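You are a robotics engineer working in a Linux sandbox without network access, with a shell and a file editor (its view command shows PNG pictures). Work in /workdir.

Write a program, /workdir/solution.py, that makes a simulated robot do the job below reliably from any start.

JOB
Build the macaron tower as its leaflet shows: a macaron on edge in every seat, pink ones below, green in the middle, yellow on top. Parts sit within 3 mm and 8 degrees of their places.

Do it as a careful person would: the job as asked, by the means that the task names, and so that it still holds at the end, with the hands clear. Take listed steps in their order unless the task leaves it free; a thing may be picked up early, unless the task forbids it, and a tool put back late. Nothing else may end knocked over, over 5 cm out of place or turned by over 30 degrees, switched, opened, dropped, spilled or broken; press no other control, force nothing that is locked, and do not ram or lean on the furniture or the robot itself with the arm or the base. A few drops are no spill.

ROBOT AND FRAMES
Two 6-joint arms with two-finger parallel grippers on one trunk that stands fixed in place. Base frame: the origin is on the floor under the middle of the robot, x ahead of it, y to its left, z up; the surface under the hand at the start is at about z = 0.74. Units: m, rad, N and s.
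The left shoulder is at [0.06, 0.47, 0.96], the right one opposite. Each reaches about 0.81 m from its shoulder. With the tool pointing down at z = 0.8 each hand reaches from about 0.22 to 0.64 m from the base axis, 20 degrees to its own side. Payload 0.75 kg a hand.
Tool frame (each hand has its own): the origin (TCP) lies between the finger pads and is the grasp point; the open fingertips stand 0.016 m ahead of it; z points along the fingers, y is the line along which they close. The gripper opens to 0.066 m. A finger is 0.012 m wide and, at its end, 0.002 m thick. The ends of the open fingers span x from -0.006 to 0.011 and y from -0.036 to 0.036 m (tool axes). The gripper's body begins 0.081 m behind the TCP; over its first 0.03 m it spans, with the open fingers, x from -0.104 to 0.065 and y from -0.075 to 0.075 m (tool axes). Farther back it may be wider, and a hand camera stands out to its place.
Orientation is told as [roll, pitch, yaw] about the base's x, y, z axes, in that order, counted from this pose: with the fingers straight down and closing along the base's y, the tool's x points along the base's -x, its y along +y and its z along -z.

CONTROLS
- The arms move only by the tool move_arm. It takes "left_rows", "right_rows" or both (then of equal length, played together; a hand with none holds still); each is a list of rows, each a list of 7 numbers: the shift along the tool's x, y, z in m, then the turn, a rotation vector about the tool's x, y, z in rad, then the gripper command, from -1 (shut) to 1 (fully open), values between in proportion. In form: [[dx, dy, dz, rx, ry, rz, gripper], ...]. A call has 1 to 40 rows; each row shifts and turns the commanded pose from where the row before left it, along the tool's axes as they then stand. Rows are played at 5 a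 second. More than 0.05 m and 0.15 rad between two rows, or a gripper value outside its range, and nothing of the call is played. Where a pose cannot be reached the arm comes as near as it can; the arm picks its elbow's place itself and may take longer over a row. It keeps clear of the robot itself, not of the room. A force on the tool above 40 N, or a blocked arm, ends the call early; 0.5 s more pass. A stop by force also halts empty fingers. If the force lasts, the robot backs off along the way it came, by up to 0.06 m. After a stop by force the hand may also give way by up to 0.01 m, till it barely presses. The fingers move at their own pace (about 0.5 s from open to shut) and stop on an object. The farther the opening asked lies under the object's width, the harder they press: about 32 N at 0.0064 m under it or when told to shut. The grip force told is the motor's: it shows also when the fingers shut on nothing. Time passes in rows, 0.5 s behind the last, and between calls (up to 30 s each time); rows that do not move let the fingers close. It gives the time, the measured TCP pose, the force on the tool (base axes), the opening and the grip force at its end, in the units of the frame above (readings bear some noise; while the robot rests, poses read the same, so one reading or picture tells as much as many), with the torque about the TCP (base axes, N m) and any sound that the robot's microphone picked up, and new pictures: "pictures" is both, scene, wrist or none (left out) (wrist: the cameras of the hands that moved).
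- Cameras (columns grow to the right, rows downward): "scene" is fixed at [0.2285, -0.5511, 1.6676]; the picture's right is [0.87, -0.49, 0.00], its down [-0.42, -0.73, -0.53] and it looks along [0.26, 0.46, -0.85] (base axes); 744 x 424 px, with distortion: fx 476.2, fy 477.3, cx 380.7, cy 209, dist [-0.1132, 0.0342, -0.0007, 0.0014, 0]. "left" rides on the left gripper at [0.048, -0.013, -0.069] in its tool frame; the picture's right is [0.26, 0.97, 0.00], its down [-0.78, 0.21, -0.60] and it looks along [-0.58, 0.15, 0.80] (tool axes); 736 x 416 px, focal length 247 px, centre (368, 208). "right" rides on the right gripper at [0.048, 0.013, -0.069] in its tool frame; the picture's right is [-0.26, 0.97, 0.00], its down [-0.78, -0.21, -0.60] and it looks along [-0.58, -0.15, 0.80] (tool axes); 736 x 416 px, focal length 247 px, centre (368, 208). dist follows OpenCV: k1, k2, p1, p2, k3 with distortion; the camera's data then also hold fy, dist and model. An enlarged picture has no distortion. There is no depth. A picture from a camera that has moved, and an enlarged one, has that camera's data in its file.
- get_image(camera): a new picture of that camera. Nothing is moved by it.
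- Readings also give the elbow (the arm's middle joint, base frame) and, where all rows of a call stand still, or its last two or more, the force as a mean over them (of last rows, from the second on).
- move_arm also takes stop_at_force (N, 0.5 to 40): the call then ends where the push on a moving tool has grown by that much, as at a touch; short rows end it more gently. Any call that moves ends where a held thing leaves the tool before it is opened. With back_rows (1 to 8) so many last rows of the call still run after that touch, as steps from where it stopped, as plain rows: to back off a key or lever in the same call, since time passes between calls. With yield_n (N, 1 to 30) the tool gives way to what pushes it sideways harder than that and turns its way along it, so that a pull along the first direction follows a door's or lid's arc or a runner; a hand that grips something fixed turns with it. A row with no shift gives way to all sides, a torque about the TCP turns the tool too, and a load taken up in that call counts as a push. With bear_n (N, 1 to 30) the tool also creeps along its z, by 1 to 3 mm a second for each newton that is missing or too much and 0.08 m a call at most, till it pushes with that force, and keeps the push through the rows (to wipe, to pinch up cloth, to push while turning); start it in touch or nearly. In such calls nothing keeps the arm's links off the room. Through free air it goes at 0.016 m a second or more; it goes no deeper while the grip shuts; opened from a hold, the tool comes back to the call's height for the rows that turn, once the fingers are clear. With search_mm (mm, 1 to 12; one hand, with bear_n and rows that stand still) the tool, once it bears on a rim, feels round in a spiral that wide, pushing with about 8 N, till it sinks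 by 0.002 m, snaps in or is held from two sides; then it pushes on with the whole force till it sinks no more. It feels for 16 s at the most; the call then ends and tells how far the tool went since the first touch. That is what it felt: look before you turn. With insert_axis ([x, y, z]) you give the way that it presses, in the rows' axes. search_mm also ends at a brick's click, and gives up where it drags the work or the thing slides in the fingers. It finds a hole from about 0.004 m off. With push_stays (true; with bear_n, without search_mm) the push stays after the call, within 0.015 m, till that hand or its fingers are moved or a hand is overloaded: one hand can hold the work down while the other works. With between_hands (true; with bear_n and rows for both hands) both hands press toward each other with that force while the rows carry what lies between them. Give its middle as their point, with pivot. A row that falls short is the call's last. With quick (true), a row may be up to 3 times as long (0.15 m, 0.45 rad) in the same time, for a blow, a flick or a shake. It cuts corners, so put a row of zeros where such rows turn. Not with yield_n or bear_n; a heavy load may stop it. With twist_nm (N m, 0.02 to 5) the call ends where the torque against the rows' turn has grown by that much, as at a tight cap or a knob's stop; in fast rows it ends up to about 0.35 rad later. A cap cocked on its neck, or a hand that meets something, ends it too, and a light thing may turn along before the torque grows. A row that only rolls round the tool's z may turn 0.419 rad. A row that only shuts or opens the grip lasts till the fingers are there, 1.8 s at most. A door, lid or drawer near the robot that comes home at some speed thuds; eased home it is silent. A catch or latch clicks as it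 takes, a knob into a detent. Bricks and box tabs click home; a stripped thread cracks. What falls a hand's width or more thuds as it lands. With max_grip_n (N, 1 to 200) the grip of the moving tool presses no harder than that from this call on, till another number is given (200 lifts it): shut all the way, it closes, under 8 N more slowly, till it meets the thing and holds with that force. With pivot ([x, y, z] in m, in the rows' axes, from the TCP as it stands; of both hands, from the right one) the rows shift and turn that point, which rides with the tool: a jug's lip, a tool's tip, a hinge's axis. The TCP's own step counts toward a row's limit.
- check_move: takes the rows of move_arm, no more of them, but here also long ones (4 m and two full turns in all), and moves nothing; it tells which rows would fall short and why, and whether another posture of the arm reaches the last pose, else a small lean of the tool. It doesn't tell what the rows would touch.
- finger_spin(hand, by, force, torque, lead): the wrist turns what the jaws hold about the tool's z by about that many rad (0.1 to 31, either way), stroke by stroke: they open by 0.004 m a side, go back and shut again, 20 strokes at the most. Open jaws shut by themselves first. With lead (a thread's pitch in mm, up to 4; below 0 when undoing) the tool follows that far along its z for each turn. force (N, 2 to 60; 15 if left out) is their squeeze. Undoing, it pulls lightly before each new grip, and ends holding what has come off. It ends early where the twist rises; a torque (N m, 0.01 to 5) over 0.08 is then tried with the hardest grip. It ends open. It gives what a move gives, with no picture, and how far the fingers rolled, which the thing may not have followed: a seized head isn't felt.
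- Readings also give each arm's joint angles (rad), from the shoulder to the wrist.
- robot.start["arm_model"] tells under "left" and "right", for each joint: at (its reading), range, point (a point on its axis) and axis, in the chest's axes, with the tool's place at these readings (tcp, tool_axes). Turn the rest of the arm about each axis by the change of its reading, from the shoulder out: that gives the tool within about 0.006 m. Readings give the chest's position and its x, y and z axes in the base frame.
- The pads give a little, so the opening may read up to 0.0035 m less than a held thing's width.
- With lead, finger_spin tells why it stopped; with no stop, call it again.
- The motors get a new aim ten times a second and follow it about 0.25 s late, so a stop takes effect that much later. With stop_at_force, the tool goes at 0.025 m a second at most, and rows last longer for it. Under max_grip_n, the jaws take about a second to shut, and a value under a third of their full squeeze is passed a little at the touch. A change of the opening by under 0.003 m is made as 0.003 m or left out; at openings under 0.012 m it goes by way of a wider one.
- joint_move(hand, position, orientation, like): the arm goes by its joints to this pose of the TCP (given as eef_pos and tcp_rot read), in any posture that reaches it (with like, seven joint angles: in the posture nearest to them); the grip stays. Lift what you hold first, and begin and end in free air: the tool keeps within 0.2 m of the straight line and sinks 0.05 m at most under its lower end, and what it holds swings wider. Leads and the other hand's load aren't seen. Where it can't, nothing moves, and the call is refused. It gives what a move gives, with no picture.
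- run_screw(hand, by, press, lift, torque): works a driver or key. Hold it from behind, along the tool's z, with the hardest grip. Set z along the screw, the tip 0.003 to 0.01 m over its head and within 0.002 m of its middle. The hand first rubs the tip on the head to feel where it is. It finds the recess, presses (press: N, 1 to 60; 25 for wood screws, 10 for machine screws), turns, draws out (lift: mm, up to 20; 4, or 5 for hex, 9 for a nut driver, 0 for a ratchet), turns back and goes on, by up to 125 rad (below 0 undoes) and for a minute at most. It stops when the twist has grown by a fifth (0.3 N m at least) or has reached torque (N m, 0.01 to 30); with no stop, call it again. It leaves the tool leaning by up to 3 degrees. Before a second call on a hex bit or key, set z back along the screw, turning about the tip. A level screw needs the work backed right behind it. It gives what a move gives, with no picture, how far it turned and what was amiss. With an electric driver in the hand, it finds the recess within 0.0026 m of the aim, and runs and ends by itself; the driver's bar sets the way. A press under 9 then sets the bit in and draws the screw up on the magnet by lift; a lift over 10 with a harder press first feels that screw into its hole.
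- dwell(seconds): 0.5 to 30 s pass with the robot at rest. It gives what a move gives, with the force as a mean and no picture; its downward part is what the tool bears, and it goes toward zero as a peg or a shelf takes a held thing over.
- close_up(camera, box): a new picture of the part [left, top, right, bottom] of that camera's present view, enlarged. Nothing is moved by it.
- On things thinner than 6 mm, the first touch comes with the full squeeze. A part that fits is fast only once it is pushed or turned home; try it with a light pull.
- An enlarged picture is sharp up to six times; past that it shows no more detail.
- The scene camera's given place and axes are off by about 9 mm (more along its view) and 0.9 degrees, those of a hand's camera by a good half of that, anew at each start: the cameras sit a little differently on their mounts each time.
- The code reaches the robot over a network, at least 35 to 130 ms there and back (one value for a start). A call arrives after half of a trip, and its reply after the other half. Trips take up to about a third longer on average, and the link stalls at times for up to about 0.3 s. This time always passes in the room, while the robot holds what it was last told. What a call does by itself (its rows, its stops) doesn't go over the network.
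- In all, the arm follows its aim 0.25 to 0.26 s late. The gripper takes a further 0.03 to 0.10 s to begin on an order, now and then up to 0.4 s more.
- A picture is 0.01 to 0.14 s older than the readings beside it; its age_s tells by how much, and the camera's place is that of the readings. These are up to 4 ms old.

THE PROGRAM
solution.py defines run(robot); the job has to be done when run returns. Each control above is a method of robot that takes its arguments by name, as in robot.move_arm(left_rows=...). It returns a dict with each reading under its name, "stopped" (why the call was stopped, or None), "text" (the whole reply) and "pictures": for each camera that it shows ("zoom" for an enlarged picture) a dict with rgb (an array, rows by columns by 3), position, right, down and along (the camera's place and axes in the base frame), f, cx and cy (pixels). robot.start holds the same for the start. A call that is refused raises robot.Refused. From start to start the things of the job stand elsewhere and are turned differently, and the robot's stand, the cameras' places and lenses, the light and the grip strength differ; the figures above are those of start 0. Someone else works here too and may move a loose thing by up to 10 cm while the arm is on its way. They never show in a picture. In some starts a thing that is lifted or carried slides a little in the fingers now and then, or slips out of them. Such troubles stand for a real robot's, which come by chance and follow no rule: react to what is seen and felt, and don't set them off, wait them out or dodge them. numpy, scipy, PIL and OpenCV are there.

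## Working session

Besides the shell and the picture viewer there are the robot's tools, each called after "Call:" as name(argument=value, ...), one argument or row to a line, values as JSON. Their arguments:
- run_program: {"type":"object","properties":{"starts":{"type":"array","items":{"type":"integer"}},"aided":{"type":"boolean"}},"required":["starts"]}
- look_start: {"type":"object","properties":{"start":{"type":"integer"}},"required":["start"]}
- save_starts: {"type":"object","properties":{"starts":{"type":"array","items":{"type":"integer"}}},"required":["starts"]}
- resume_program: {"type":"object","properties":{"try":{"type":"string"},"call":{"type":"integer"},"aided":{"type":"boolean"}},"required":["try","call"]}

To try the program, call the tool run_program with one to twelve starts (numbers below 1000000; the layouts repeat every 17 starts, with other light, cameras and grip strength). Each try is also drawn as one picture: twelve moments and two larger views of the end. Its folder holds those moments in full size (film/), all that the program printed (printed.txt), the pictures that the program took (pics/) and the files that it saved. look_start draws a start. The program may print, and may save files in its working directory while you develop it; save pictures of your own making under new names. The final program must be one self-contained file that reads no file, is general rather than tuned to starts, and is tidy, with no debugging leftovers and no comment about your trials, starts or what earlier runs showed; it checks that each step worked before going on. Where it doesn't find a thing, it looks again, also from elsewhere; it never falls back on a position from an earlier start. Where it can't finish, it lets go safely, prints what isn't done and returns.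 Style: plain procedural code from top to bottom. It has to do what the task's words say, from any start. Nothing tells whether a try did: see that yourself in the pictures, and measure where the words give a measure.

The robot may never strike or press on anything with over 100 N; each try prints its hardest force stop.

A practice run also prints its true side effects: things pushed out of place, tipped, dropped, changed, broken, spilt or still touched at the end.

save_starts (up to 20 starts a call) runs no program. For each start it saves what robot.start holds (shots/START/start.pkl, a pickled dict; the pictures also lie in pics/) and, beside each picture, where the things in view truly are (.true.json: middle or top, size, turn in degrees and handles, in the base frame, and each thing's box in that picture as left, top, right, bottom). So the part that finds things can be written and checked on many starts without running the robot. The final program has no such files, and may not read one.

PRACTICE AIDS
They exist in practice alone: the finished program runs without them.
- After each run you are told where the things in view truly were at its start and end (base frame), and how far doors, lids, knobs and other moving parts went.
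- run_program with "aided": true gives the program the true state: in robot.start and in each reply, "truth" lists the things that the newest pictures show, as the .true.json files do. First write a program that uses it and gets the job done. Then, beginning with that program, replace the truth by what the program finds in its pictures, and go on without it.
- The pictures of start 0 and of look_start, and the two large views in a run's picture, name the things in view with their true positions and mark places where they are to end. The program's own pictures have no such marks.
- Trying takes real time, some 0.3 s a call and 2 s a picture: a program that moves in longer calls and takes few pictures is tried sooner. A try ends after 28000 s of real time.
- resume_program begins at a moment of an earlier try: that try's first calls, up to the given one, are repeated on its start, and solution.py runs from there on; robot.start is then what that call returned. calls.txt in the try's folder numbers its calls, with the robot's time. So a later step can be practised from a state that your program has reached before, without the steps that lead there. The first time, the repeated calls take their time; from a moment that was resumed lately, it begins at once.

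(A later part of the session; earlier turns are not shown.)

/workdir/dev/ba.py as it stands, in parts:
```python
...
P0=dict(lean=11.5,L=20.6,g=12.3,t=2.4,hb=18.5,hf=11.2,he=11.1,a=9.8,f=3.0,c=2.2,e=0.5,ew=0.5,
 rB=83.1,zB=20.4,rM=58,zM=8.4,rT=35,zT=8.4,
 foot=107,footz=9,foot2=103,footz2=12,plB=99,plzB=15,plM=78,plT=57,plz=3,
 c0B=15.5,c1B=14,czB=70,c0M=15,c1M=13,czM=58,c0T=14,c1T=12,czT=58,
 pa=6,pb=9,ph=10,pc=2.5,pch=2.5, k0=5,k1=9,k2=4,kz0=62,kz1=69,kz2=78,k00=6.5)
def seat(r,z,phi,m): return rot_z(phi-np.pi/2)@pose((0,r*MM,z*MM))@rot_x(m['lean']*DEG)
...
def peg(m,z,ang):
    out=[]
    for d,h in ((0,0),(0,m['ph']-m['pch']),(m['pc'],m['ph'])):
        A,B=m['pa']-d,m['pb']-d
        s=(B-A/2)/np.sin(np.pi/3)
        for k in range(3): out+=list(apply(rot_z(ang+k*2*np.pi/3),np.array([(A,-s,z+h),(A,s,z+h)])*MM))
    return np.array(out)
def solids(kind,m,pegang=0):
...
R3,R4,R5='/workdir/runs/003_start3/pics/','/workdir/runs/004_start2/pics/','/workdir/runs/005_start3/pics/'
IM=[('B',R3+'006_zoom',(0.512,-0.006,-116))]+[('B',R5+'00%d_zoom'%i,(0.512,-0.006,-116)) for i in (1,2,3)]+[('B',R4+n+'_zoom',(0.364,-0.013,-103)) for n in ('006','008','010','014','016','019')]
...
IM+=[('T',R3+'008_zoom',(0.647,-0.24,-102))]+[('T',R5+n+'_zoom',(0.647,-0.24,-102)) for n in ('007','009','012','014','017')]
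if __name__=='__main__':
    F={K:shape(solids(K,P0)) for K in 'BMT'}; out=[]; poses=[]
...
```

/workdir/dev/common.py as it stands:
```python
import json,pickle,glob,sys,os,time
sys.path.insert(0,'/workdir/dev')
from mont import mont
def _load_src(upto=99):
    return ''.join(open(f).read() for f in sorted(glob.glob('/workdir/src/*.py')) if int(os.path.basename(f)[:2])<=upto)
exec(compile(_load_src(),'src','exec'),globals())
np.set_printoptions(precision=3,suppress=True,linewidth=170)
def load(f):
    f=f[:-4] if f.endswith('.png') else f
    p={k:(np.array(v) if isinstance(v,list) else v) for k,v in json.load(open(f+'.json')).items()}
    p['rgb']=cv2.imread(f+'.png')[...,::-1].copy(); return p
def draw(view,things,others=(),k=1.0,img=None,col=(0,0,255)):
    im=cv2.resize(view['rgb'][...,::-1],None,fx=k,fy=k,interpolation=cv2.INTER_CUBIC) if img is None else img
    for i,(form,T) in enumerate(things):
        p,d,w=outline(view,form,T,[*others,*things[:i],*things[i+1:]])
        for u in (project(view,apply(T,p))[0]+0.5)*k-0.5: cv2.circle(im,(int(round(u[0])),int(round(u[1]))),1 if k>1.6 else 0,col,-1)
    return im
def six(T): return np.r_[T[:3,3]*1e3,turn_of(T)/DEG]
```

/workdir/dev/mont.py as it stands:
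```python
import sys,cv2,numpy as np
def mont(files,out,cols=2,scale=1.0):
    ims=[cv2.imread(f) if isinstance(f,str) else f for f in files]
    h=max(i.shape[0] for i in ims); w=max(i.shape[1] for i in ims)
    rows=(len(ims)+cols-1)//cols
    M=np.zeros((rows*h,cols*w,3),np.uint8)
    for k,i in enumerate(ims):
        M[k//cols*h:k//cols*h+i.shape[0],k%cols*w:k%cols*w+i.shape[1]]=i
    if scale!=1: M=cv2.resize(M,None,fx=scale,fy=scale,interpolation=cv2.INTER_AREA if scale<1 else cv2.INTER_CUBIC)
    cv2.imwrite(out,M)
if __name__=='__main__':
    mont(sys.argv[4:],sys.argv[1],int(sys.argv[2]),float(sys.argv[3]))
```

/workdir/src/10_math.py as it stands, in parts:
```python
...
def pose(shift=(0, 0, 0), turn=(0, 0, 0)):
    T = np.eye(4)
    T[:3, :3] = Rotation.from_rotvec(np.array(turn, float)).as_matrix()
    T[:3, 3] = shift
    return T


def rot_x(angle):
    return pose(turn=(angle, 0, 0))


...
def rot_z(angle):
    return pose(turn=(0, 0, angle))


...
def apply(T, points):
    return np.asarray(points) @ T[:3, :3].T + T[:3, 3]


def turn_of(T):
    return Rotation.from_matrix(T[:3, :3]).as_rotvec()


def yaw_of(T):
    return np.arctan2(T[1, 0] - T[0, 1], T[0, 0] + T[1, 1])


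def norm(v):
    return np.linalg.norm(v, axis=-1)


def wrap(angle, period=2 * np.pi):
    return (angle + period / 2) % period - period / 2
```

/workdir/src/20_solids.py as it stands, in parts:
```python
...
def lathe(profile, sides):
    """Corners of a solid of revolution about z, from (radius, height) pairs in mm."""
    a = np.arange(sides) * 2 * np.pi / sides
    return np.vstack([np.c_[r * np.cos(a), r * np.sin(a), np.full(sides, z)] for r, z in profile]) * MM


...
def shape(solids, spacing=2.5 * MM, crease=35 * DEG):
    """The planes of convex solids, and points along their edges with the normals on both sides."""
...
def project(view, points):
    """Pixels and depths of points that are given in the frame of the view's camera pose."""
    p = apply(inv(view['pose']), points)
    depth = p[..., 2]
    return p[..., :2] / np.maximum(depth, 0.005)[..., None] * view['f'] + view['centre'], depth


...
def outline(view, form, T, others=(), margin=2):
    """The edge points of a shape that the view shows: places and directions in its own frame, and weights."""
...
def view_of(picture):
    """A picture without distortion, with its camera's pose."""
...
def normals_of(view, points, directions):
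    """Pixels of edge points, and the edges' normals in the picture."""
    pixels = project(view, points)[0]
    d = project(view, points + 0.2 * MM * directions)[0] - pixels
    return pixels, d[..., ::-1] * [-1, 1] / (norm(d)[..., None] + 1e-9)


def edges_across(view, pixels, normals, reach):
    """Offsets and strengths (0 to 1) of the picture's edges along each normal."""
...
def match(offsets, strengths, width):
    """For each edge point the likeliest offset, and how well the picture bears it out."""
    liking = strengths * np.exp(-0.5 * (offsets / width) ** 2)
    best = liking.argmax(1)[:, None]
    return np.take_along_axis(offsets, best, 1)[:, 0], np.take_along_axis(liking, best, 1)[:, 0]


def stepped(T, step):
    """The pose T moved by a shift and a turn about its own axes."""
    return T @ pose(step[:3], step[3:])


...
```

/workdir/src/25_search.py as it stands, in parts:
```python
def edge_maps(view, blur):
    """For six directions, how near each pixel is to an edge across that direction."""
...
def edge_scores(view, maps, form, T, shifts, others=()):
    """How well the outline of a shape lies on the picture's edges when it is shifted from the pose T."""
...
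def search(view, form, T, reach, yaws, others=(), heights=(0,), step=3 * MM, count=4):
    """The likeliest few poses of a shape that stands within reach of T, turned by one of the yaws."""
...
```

View /workdir/dev/m1.jpg

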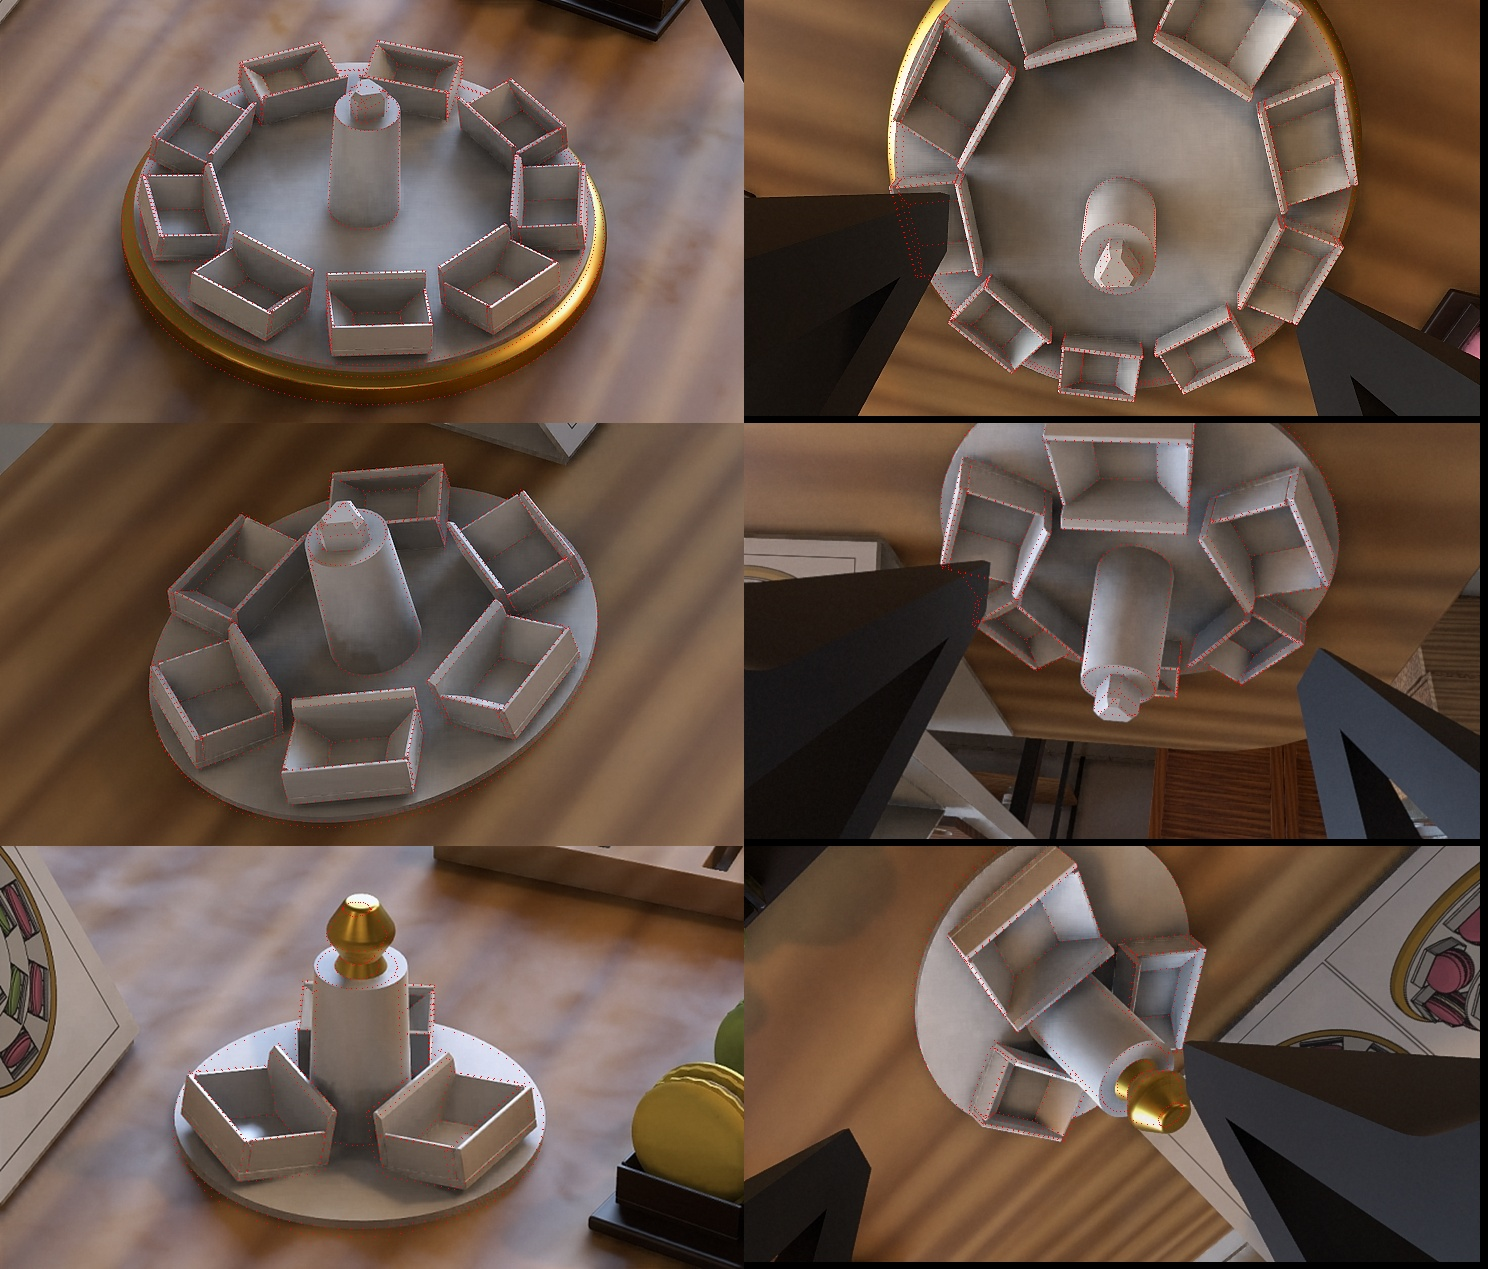

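```bash
cd /workdir/dev; cat > balib.py <<'E'
from common import *
def tagged(solids,spacing=1.5*MM,crease=35*DEG):
    """shape + for each sample vertex indices and fraction"""
    F=shape(solids,spacing,crease); idx=[]; off=0
    for c in solids:
        hull=ConvexHull(c)
        face,side=np.nonzero(hull.neighbors>np.arange(len(hull.neighbors))[:,None])
        n1,n2=hull.equations[face,:3],hull.equations[hull.neighbors[face,side],:3]
        ia,ib=hull.simplices[face,(side+1)%3],hull.simplices[face,(side+2)%3]
        count=np.where((n1*n2).sum(1)<0.99999,np.maximum(1,np.round(norm(c[ib]-c[ia])/spacing)),0).astype(int)
        k=np.repeat(np.arange(len(count)),count); al=np.concatenate([(np.arange(n)+0.5)/n for n in count if n])
        idx.append(np.c_[ia[k]+off,ib[k]+off,al]); off+=len(c)
    F['idx']=np.vstack(idx); return F
from scipy.spatial import cKDTree
def ba(items,solids_of,m,free,widths,prior=3.0,pose_spread=None,verbose=True,spacing=1.5*MM):
    """items: dicts(view,key,T,others[,T0,spread]); solids_of(key,m)"""
    m=dict(m); m0=dict(m)
    for width in widths:
        F={};dV={}
        for K in {it['key'] for it in items}:
            S=solids_of(K,m); F[K]=tagged(S,spacing); V=np.vstack(S); F[K]['tree']=cKDTree(F[K]['edges'][:,:3])
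            dV[K]=np.array([(np.vstack(solids_of(K,{**m,n:m[n]+0.01}))-V)/0.01 for n in free])
        n=len(free); N=n+6*len(items); A=np.zeros((N,N)); b=np.zeros(N)
        A[:n,:n]=np.eye(n)/prior**2; b[:n]=-np.array([m[k]-m0[k] for k in free])/prior**2; sc=[]
        for i,it in enumerate(items):
            v,K,T=it['view'],it['key'],it['T']
            p,d,w=outline(v,F[K],T,it.get('others',()))
            if 'keep' in it:
                k=it['keep'](p); p,d,w=p[k],d[k],w[k]
            ix=F[K]['idx'][F[K]['tree'].query(p)[1]]
            px,nr=normals_of(v,apply(T,p),d@T[:3,:3].T)
            o,l=match(*edges_across(v,px,nr,int(2.5*width+1)),width)
            Jp=np.array([((project(v,apply(stepped(T,s),p))[0]-px)*nr).sum(1) for s in np.eye(6)*1e-5]).T/1e-5
            dP=dV[K][:,ix[:,0].astype(int)]*(1-ix[:,2:])+dV[K][:,ix[:,1].astype(int)]*ix[:,2:]
            Jm=((project(v,apply(T,p+dP*0.01))[0]-px)*nr).sum(2).T/0.01
            J=np.c_[Jm,Jp]; W=w*l/width**2; k=np.r_[:n,n+6*i:n+6*i+6]
            A[np.ix_(k,k)]+=J.T@(J*W[:,None]); b[k]+=J.T@(W*o)
            s=np.array(it.get('spread',[0.02]*3+[0.1]*3)); k=k[n:]; A[k,k]+=1/s**2
            if 'T0' in it: E=inv(it['T0'])@T; b[k]-=np.r_[E[:3,3],turn_of(E)]/s**2
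            sc.append((w*l).sum()/w.sum())
        x=np.linalg.solve(A,b)
        for k,dx in zip(free,x): m[k]+=dx
        for i,it in enumerate(items): it['T']=stepped(it['T'],x[n+6*i:n+6*i+6])
        if verbose: print(width,round(np.mean(sc),3),end=' | ',flush=True)
    print(); print({k:round(float(v),2) for k,v in m.items()})
    return m
E
cat > ba2.py <<'E'
from ba import *
from balib import *
poses=pickle.load(open('ba_poses.pkl','rb'))
items=[]
for (K,f,(x,y,yaw)),T in zip(IM,poses):
    if K=='M':
        T=T@rot_z(-np.round(wrap(yaw_of(T)-(yaw)*DEG)/(np.pi/3))*np.pi/3)
    items.append(dict(view=view_of(load(f)),key=K,T=T))
m=dict(P0,plz=2.5,c1T=13.5,c0T=15,c1M=13.5)
free=[k for k in m if k not in 'pa pb ph pc pch plM'.split()]
m=ba(items,solids,m,free,(6,5,4,3,3,2,2,1.5))
for K in 'BM':
    print(K,[ (a,round(np.mean([fit([it['view']],shape([peg(m,m['cz'+K],a*DEG)],0.7*MM),it['T'],[2e-4]*3+[1e-4]*3,widths=(3,3))[1] for it in items if it['key']==K]),2)) for a in range(0,120,10)])
pickle.dump((m,[it['T'] for it in items]),open('ba2.pkl','wb'))
E
python3 ba2.py | sed 's/np.float64//g'
```

```text
6 0.838 | 5 0.845 | 4 0.838 | 3 0.822 | 3 0.826 | 2 0.794 | 2 0.798 | 1.5 0.772 | 
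{'lean': 10.28, 'L': 20.39, 'g': 12.33, 't': 2.71, 'hb': 17.82, 'hf': 11.01, 'he': 10.82, 'a': 9.69, 'f': 3.06, 'c': 2.08, 'e': 0.03, 'ew': 0.06, 'rB': 81.91, 'zB': 18.42, 'rM': 57.97, 'zM': 6.17, 'rT': 36.06, 'zT': 6.21, 'foot': 106.88, 'footz': 7.91, 'foot2': 101.59, 'footz2': 12.99, 'plB': 98.3, 'plzB': 15.23, 'plM': 78.0, 'plT': 57.36, 'plz': 2.77, 'c0B': 16.08, 'c1B': 14.01, 'czB': 67.84, 'c0M': 16.06, 'c1M': 14.08, 'czM': 55.85, 'c0T': 16.16, 'c1T': 14.1, 'czT': 55.72, 'pa': 6.0, 'pb': 9.0, 'ph': 10.0, 'pc': 2.5, 'pch': 2.5, 'k0': 6.05, 'k1': 10.62, 'k2': 5.31, 'kz0': 59.75, 'kz1': 67.34, 'kz2': 77.26, 'k00': 7.97}
B [(0, (0.34)), (10, (0.3)), (20, (0.28)), (30, (0.29)), (40, (0.29)), (50, (0.32)), (60, (0.37)), (70, (0.41)), (80, (0.42)), (90, (0.42)), (100, (0.42)), (110, (0.36))]
M [(0, (0.49)), (10, (0.47)), (20, (0.44)), (30, (0.4)), (40, (0.35)), (50, (0.32)), (60, (0.31)), (70, (0.32)), (80, (0.34)), (90, (0.38)), (100, (0.42)), (110, (0.47))]
```

```bash
cd /workdir/dev; cat > ba3.py <<'E'
from ba import *
from balib import *
m,poses=pickle.load(open('ba2.pkl','rb'))
items=[dict(view=view_of(load(f)),key=K,T=T) for (K,f,_),T in zip(IM,poses)]
m.update(ph=12,pa=6.5,pb=9.5,aB=86,aM=0,e=0.3,ew=0.3,pch=3,pc=2)
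so=lambda K,m:solids(K,m,m.get('a'+K,0)*DEG)
m=ba(items,so,m,[k for k in m if k not in ['plM']],(5,4,3,3,2,2,1.5,1.5,1,1,1))
pickle.dump((m,[it['T'] for it in items]),open('ba3.pkl','wb'))
F={K:shape(so(K,m),0.7*MM) for K in 'BMT'}; out=[]
for i in (3,4,11,14,1,18):
    it=items[i]; im=draw(it['view'],[(F[it['key']],it['T'])],k=3)
    u=(project(it['view'],apply(it['T'],[0,0,0.065] if i!=1 else apply(seat(82,18,6*40*DEG,m),[0,0,0.005])))[0]*3).astype(int); u=np.clip(u,[230,230],[im.shape[1]-230,im.shape[0]-230])
    out.append(im[u[1]-230:u[1]+230,u[0]-230:u[0]+230])
mont(out,'m1.jpg',3)
E
python3 ba3.py | sed 's/np.float64//g'
```

```text
5 0.865 | 4 0.859 | 3 0.848 | 3 0.85 | 2 0.826 | 2 0.825 | 1.5 0.8 | 1.5 0.801 | 1 0.753 | 1 0.754 | 1 0.754 | 
{'lean': 10.09, 'L': 20.43, 'g': 12.36, 't': 2.77, 'hb': 17.74, 'hf': 10.73, 'he': 10.75, 'a': 9.7, 'f': 3.04, 'c': 1.94, 'e': 0.01, 'ew': 0.01, 'rB': 82.07, 'zB': 18.54, 'rM': 58.0, 'zM': 6.32, 'rT': 36.0, 'zT': 6.32, 'foot': 107.21, 'footz': 7.65, 'foot2': 101.88, 'footz2': 12.82, 'plB': 98.86, 'plzB': 17.42, 'plM': 78.0, 'plT': 57.19, 'plz': 2.93, 'c0B': 16.13, 'c1B': 14.03, 'czB': 68.06, 'c0M': 16.08, 'c1M': 14.07, 'czM': 55.94, 'c0T': 16.12, 'c1T': 14.04, 'czT': 56.01, 'pa': 6.09, 'pb': 8.03, 'ph': 11.95, 'pc': 1.75, 'pch': 2.46, 'k0': 5.97, 'k1': 10.57, 'k2': 5.28, 'kz0': 59.99, 'kz1': 67.67, 'kz2': 77.52, 'k00': 7.94, 'aB': 89.65, 'aM': -0.65}
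```

View /workdir/dev/m1.jpg

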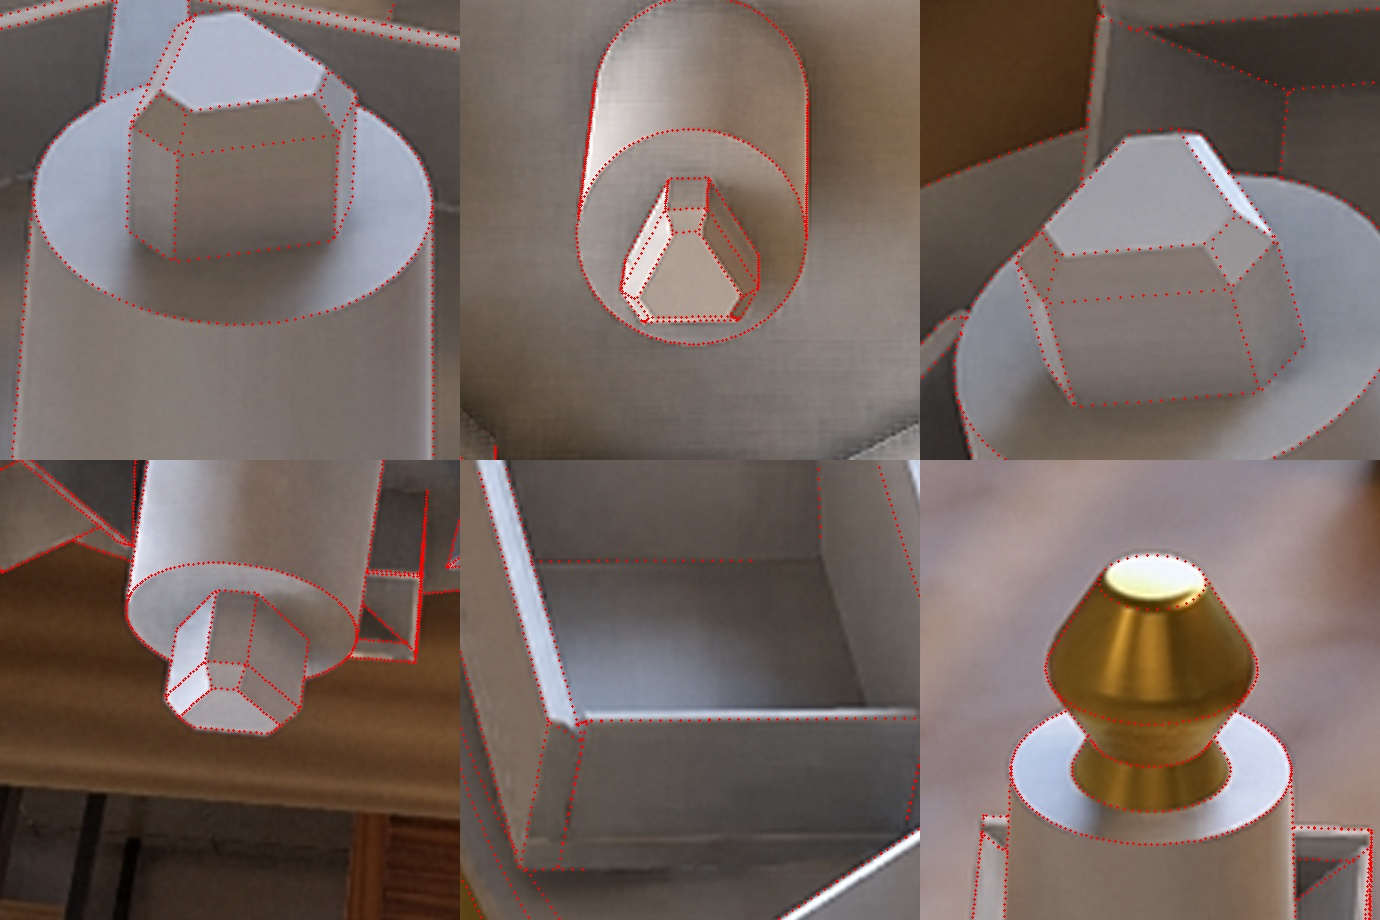

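```bash
cd /workdir
cd dev; cat > ba4.py <<'E'
from ba import *
from balib import *
M0=dict(r0=8,z0=11.2,r1=14,z1=10,r2=18,z2=8,r3=20,z3=5.5,r4=20.5,z4=3,px=46,py=52,hx=75,hy=80,hz=4,zc=27.5)
def mac(m): 
    pr=[(m['r%d'%i],m['z%d'%i]) for i in range(5)]
    return apply(rot_x(np.pi/2),lathe(pr+[(r,-z) for r,z in pr],32))
def tray(K,m):
    return [mac(m)+np.array([i*m['px'],j*m['py'],m['zc']])*MM for i in (-1,0,1) for j in (-1,0,1)]+[box((-m['hx'],m['hx']),(-m['hy'],m['hy']),(0,m['hz']))]
def tray2(K,m):
    return tray(K,m)+[box((i*46-20.4,i*46+20.4),(j*52-15.1,j*52+15.1),(4,17.8)) for i in (-1,0,1) for j in (-1,0,1)]
IM=[(R3+'009_zoom',(0.463,0.257,175)),(R5+'043_zoom',(0.463,0.257,175)),(R5+'042_left',(0.463,0.257,175)),(R5+'041_left',(0.463,0.257,175))]
F=shape(tray2(0,M0)); items=[]
for f,(x,y,yaw) in IM:
    v=view_of(load(f)); T=pose((x,y,0.74))@rot_z(yaw*DEG)
    c=search(v,F,T,0.024,np.arange(-4,5,2)*DEG,heights=(-0.01,0,0.01))
    r=max([fit([v],F,C,[0.02]*3+[0.1]*3,widths=(8,6,5,4,3,2)) for C in c],key=lambda r:r[1]); print(six(inv(T)@r[0]),r[1])
    items.append(dict(view=v,key=0,T=r[0]))
m=ba(items,tray2,M0,'z0 z1 z2 r3 z3 r4 hx hy hz zc'.split(),(6,5,4,3,3,2,2,1.5,1.5,1))
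F=shape(tray2(0,m),1*MM)
a=draw(items[0]['view'],[(F,items[0]['T'])],k=2)[40:830,340:1220]; b=draw(items[1]['view'],[(F,items[1]['T'])],k=2)[:790,340:1220]
mont([a,b],'m1.jpg',2)
E
python3 ba4.py
```

```text
[ -2.37    4.51  -13.583   0.705  -0.191  -0.432] 0.6063387036978507
[-1.878 -0.707 -6.919 -0.62  -1.646  1.746] 0.3923186748458985
[ -3.188  -2.124 -10.478   0.382   0.341   1.005] 0.5091014059956257
[-1.971  1.124 -6.558  0.86  -1.341  1.243] 0.6159052654340927
6 0.708 | 5 0.701 | 4 0.683 | 3 0.661 | 3 0.669 | 2 0.61 | 2 0.614 | 1.5 0.56 | 1.5 0.562 | 1 0.468 | 
{'r0': 8.0, 'z0': 11.94, 'r1': 14.0, 'z1': 10.28, 'r2': 18.0, 'z2': 8.51, 'r3': 21.36, 'z3': 4.75, 'r4': 20.5, 'z4': 3.0, 'px': 46.0, 'py': 52.0, 'hx': 70.51, 'hy': 77.97, 'hz': 3.11, 'zc': 24.73}
```

View /workdir/dev/m1.jpg

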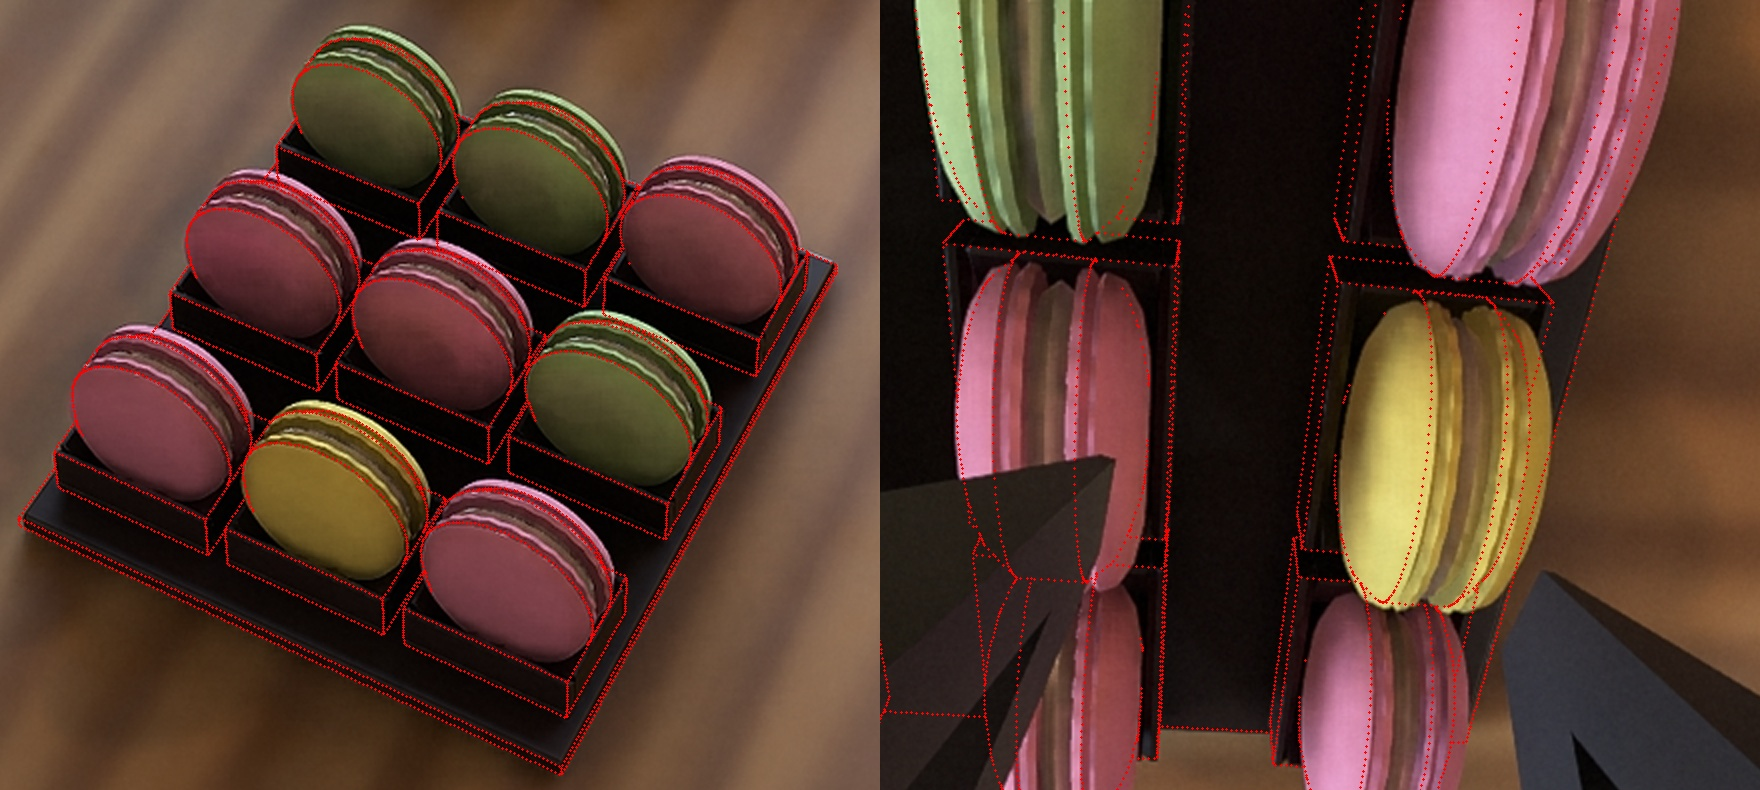

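```bash
cd /workdir/dev; python3 - <<'E'
from common import *
D='/workdir/runs/006_start3/pics/'
out=[]
for n in ('003_left','006_left'):
    im=cv2.imread(D+n+'.png'); im=(255*(im/255.)**0.5).astype(np.uint8)
    im=cv2.resize(im[100:],None,fx=2,fy=2,interpolation=cv2.INTER_CUBIC)
    out.append(im)
mont(out,'m1.jpg',1)
E
```

```text
(no output)
```

View /workdir/dev/m1.jpg

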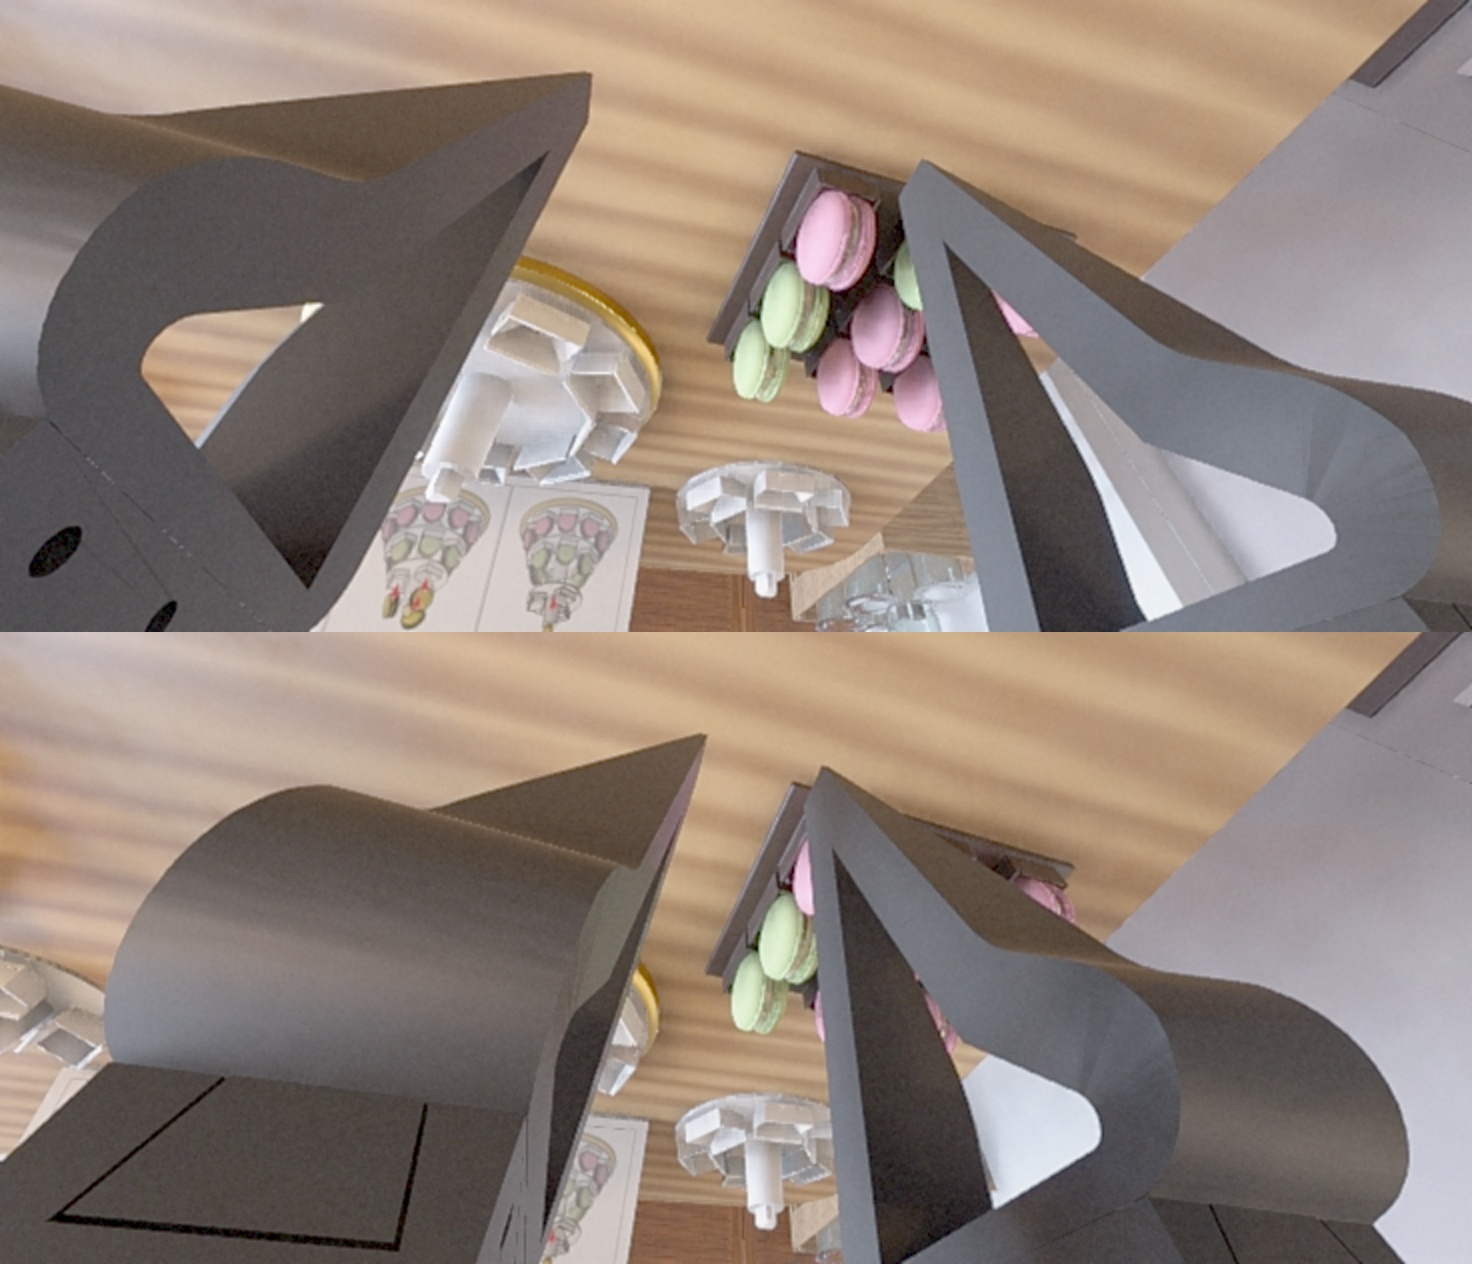

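```bash
cd /workdir/dev; cat > fin0.py <<'E'
from common import *
from scipy.optimize import least_squares
from lib0 import rot_of
v=view_of(load('/workdir/runs/006_start3/pics/003_left'))
M0=pose(np.array([47.6,-12.7,-68.9])*MM,np.array([-31.15,-24.0,72.4])*DEG)
px=lambda x,y:np.array([x/2-0.25,(y%632)/2+100-0.25])
O={0:33.0,1:11.55}
obs=[(0,-1,'A',592,72),(0,-1,'B',588,122),(0,-1,'C',365,181),(0,1,'A',921,160),(0,1,'B',899,203),(0,1,'C',1180,354),(1,-1,'A',707,735),(1,-1,'C',637,868),(1,1,'A',822,767),(1,1,'B',804,808),(1,1,'C',1000,947),
(1,1,'E',1150,1197),(1,-1,'E',530,1113),(0,-1,'E',50,420),(0,1,'E',1395,597),(1,1,'F',1377,1222),(1,-1,'F',112,1063),(0,-1,'H',549,150),(0,1,'H',945,240),(1,1,'H',834,846),(0,-1,'I',310,590),(1,1,'I',884,1263)]
def un(x): return dict(A=(x[0],0,16),B=(-x[0],0,16),C=(x[1],0,x[2]),E=(x[3],0,x[4]),F=(x[3],x[5],x[4]),H=(x[6],0,x[7]),I=(x[8],0,x[9]))
def res(x):
    P=un(x); V={**v,'pose':stepped(M0,x[10:])}; o=[]
    for k,s,n,a,b in obs:
        p=np.array(P[n],float); p[1]=s*(p[1]+O[k]); o+=list(project(V,p*MM)[0]-px(a,b))
    return np.r_[o,x[10:13]/0.01,x[13:]/0.005]
r=least_squares(res,[4,12,-30,20,-60,20,0,0,-10,-60,0,0,0,0,0,0],x_scale=[1]*10+[1e-3]*6)
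M=stepped(M0,r.x[10:]); print(un(r.x.round(1)),six(M),np.abs(r.fun).max())
def back(s,k,a,b):
    d=M[:3,:3]@np.r_[(px(a,b)-v['centre'])/v['f'],1]; t=(s*O[k]*MM-M[1,3])/d[1]; return ((M[:3,3]+t*d)/MM).round(1)
for a in [(1300,375),(1380,410),(1425,470),(1440,520),(1430,570),(982,630)]: print(back(1,0,*a))
for a in [(337,597),(245,156),(130,200),(60,290),(38,370)]: print(back(-1,0,*a))
E
python3 fin0.py| sed 's/np.float64//g'
```

```text
{'A': ((5.1), 0, 16), 'B': ((-5.1), 0, 16), 'C': ((20.1), 0, (-42.7)), 'E': ((20.4), 0, (-60.0)), 'F': ((20.4), (18.9), (-60.0)), 'H': ((1.6), 0, (-5.6)), 'I': ((-6.0), 0, (-57.3))} [ 43.712 -10.899 -70.098 -29.642 -25.411  73.446] 36.90875703301481
[ 24.4  33.  -48.2]
[ 26.1  33.  -51.9]
[ 25.3  33.  -55.1]
[ 23.9  33.  -57.2]
[ 21.7  33.  -58.8]
[-20.2  33.  -51.7]
[-15.3 -33.  -55.9]
[ 25.6 -33.  -48.5]
[ 26.6 -33.  -53.9]
[ 24.8 -33.  -57.4]
[ 22.4 -33.  -59.3]
```

```bash
cd /workdir/dev; python3 - <<'E'
s=open('fin0.py').read()
s=s.replace("def un(x): return dict(A=(x[0],0,16),B=(-x[0],0,16),C=(x[1],0,x[2]),E=(x[3],0,x[4]),F=(x[3],x[5],x[4]),H=(x[6],0,x[7]),I=(x[8],0,x[9]))",
"def un(x): return dict(A=(x[0],x[20],16),B=(x[21],x[20],16),C=(x[1],x[16],x[2]),E=(x[3],x[17],x[4]),F=(x[3],x[5],x[4]),H=(x[6],x[18],x[7]),I=(x[8],x[19],x[9]))")
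s=s.replace("x[10:])","x[10:16])").replace("x[13:]/0.005","x[13:16]/0.0005,(x[0]+x[21])*0.3").replace("-60,0,0,0,0,0,0]","-60,0,0,0,0,0,0,0,0,0,0,0,-5]").replace("+[1e-3]*6","+[1e-3]*6+[1]*6")
s=s[:s.index("def back")]+"print(r.fun[:44].reshape(-1,2).round(1).tolist())\n"
open('fin1.py','w').write(s)
E
python3 fin1.py| sed 's/np.float64//g'
```

```text
{'A': ((5.2), (-0.2), 16), 'B': ((-5.0), (-0.2), 16), 'C': ((15.7), (5.8), (-37.9)), 'E': ((14.7), (8.2), (-57.9)), 'F': ((14.7), (27.3), (-57.9)), 'H': ((-1.0), (1.8), (-1.7)), 'I': ((-24.6), (8.9), (-53.0))} [ 43.754 -16.016 -70.48  -31.106 -24.02   72.328] 3.6740956734614656
[[-0.5, 1.7], [-0.9, 1.8], [-0.7, 1.7], [0.7, -1.2], [0.2, -2.3], [1.4, -2.6], [0.0, 0.6], [-0.6, 1.5], [-0.1, -1.2], [-0.1, 0.1], [-1.3, -1.7], [0.1, -2.8], [-1.2, 1.5], [1.2, 3.2], [2.8, -3.7], [-0.8, -1.7], [-0.6, 1.2], [-0.2, 0.4], [0.2, -0.5], [-0.3, 0.0], [0.1, -1.8], [-0.2, 2.1]]
```

```bash
cd /workdir/dev; cat > fin2.py <<'E'
from common import *
from balib import *
MOUNT={'left':pose(np.array([47.6,-12.7,-69.0])*MM,np.array([-31.15,-24.0,72.4])*DEG),'right':pose(np.array([47.7,12.3,-69.3])*MM,np.array([-25.65,-33.35,100.8])*DEG)}
F0=dict(xa=5.1,xb=-5.1,y0=0,t=1.5,sl=0.112,xc=15.7,wc=21,xd=-28,wd=27,bx=14,bz=-50,br=8,w=27.3)
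def finger(m):
    yi=lambda z:m['y0']+m['sl']*(16-z)
    wedge=[(m['xa'],yi(16),16),(m['xa'],m['y0']+m['t'],16),(m['xb'],yi(16),16),(m['xb'],m['y0']+m['t'],16),(m['xc'],yi(-38),-38),(m['xc'],m['wc'],-38),(m['xd'],yi(-58),-58),(m['xd'],m['wd'],-58)]
    a=np.arange(12)*np.pi/6
    bul=[(x,y,z) for x,z in zip(m['bx']+m['br']*np.cos(a),m['bz']+m['br']*np.sin(a)) for y in (yi(z),m['w'])]
    return [np.array(wedge)*MM,np.array(bul)*MM]
def fingers(K,m): return [(s+[0,K/2*MM,0])*[1,sg,1] for sg in (1,-1) for s in finger(m)]
if __name__=='__main__':
    items=[]
    L=[(f'/workdir/shots/{s}/pics/000_{h}',h,66) for s in range(17) for h in ('left','right')]
    D='/workdir/runs/006_start3/pics/'
    L=[(D+n+'_left','left',o) for n,o in (('003',66),('004',42.9),('006',23.1),('007',3.3))]+[(D+n+'_right','right',o) for n,o in (('012',66),('013',42.9),('014',23.1),('015',3.3))]+L
    for f,h,o in L:
        v=view_of(load(f)); v['pose']=MOUNT[h]; F=shape(fingers(o,F0),1.5*MM)
        line=np.arange(-12,12.1,1)*MM; sh=np.array([(x,y,z) for x in line for y in line for z in line[::2]])
        sc=edge_scores(v,edge_maps(v,3),F,np.eye(4),sh); T=pose(sh[sc.argmax()])
        T,s,_=fit([v],F,T,[0.005]*3+[0.01]*3,widths=(8,6,5,4,3,2))
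        items.append(dict(view=v,key=o,T=T,T0=np.eye(4),spread=[0.004]*3+[0.01]*3))
    m=ba(items,fingers,F0,[k for k in F0 if k!='xa'],(6,5,4,3,3,2,2,1.5,1.5,1,1),prior=5)
    E=np.array([six(inv(it['T'])@it['view']['pose'])-six(it['view']['pose']) for it in items]); E[:,3:]=[six(inv(it['T']))[3:] for it in items]
    print(E[:16].round(1)); print(E[8:].mean(0),E[8:].std(0))
    pickle.dump(m,open('fin2.pkl','wb'))
    mont([draw({**items[i]['view'],'rgb':(255*(items[i]['view']['rgb']/255.)**0.5).astype(np.uint8)},[(shape(fingers(items[i]['key'],m),0.5*MM),items[i]['T'])]) for i in (0,2,5,12)],'m1.jpg',2)
E
python3 fin2.py| sed 's/np.float64//g'
```

```text
6 0.644 | 5 0.639 | 4 0.616 | 3 0.585 | 3 0.59 | 2 0.538 | 2 0.541 | 1.5 0.502 | 1.5 0.506 | 1 0.447 | 1 0.453 | 
{'xa': 5.1, 'xb': -4.23, 'y0': 1.08, 't': -0.35, 'sl': 0.08, 'xc': 16.03, 'wc': 24.58, 'xd': -28.29, 'wd': 24.92, 'bx': 15.15, 'bz': -50.24, 'br': 7.8, 'w': 26.62}
[[ -3.1   1.9  -3.8   0.9   0.1   1.2]
 [ -2.9   0.3  -5.1   1.4   0.1   0.7]
 [  0.4  -3.  -12.8   1.1  -0.1   0. ]
 [ -4.6  -1.8  -2.2   0.8   0.4  -0.1]
 [ -3.4   2.6 -11.6   0.2   0.6  -0.3]
 [ -3.8   2.4  -7.9  -0.7   0.   -0.2]
 [ -3.1   2.9  -9.2  -0.8  -0.    0.1]
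 [ -4.3   2.7  -5.6  -0.5  -0.2   0.2]
 [ -5.7   1.2  -5.7  -0.3   0.4  -0.1]
 [ -3.1   2.1   0.6  -0.3  -0.3   0.2]
 [ -0.1   1.5  -3.6   0.3   0.2   0.1]
 [  1.7  -1.5  -7.   -0.1  -0.1  -0.7]
 [ -8.6  -1.3  -1.9   0.1   0.5   0.6]
 [ -4.9   1.6  -6.1  -0.   -0.7   0. ]
 [ -0.4  -2.4 -12.1   0.3  -0.1   0.1]
 [ -3.7   2.9  -7.   -0.4  -0.3   0.1]]
[-2.229  0.215 -5.986 -0.071  0.009  0.013] [4.164 3.009 4.06  0.317 0.392 0.275]
```

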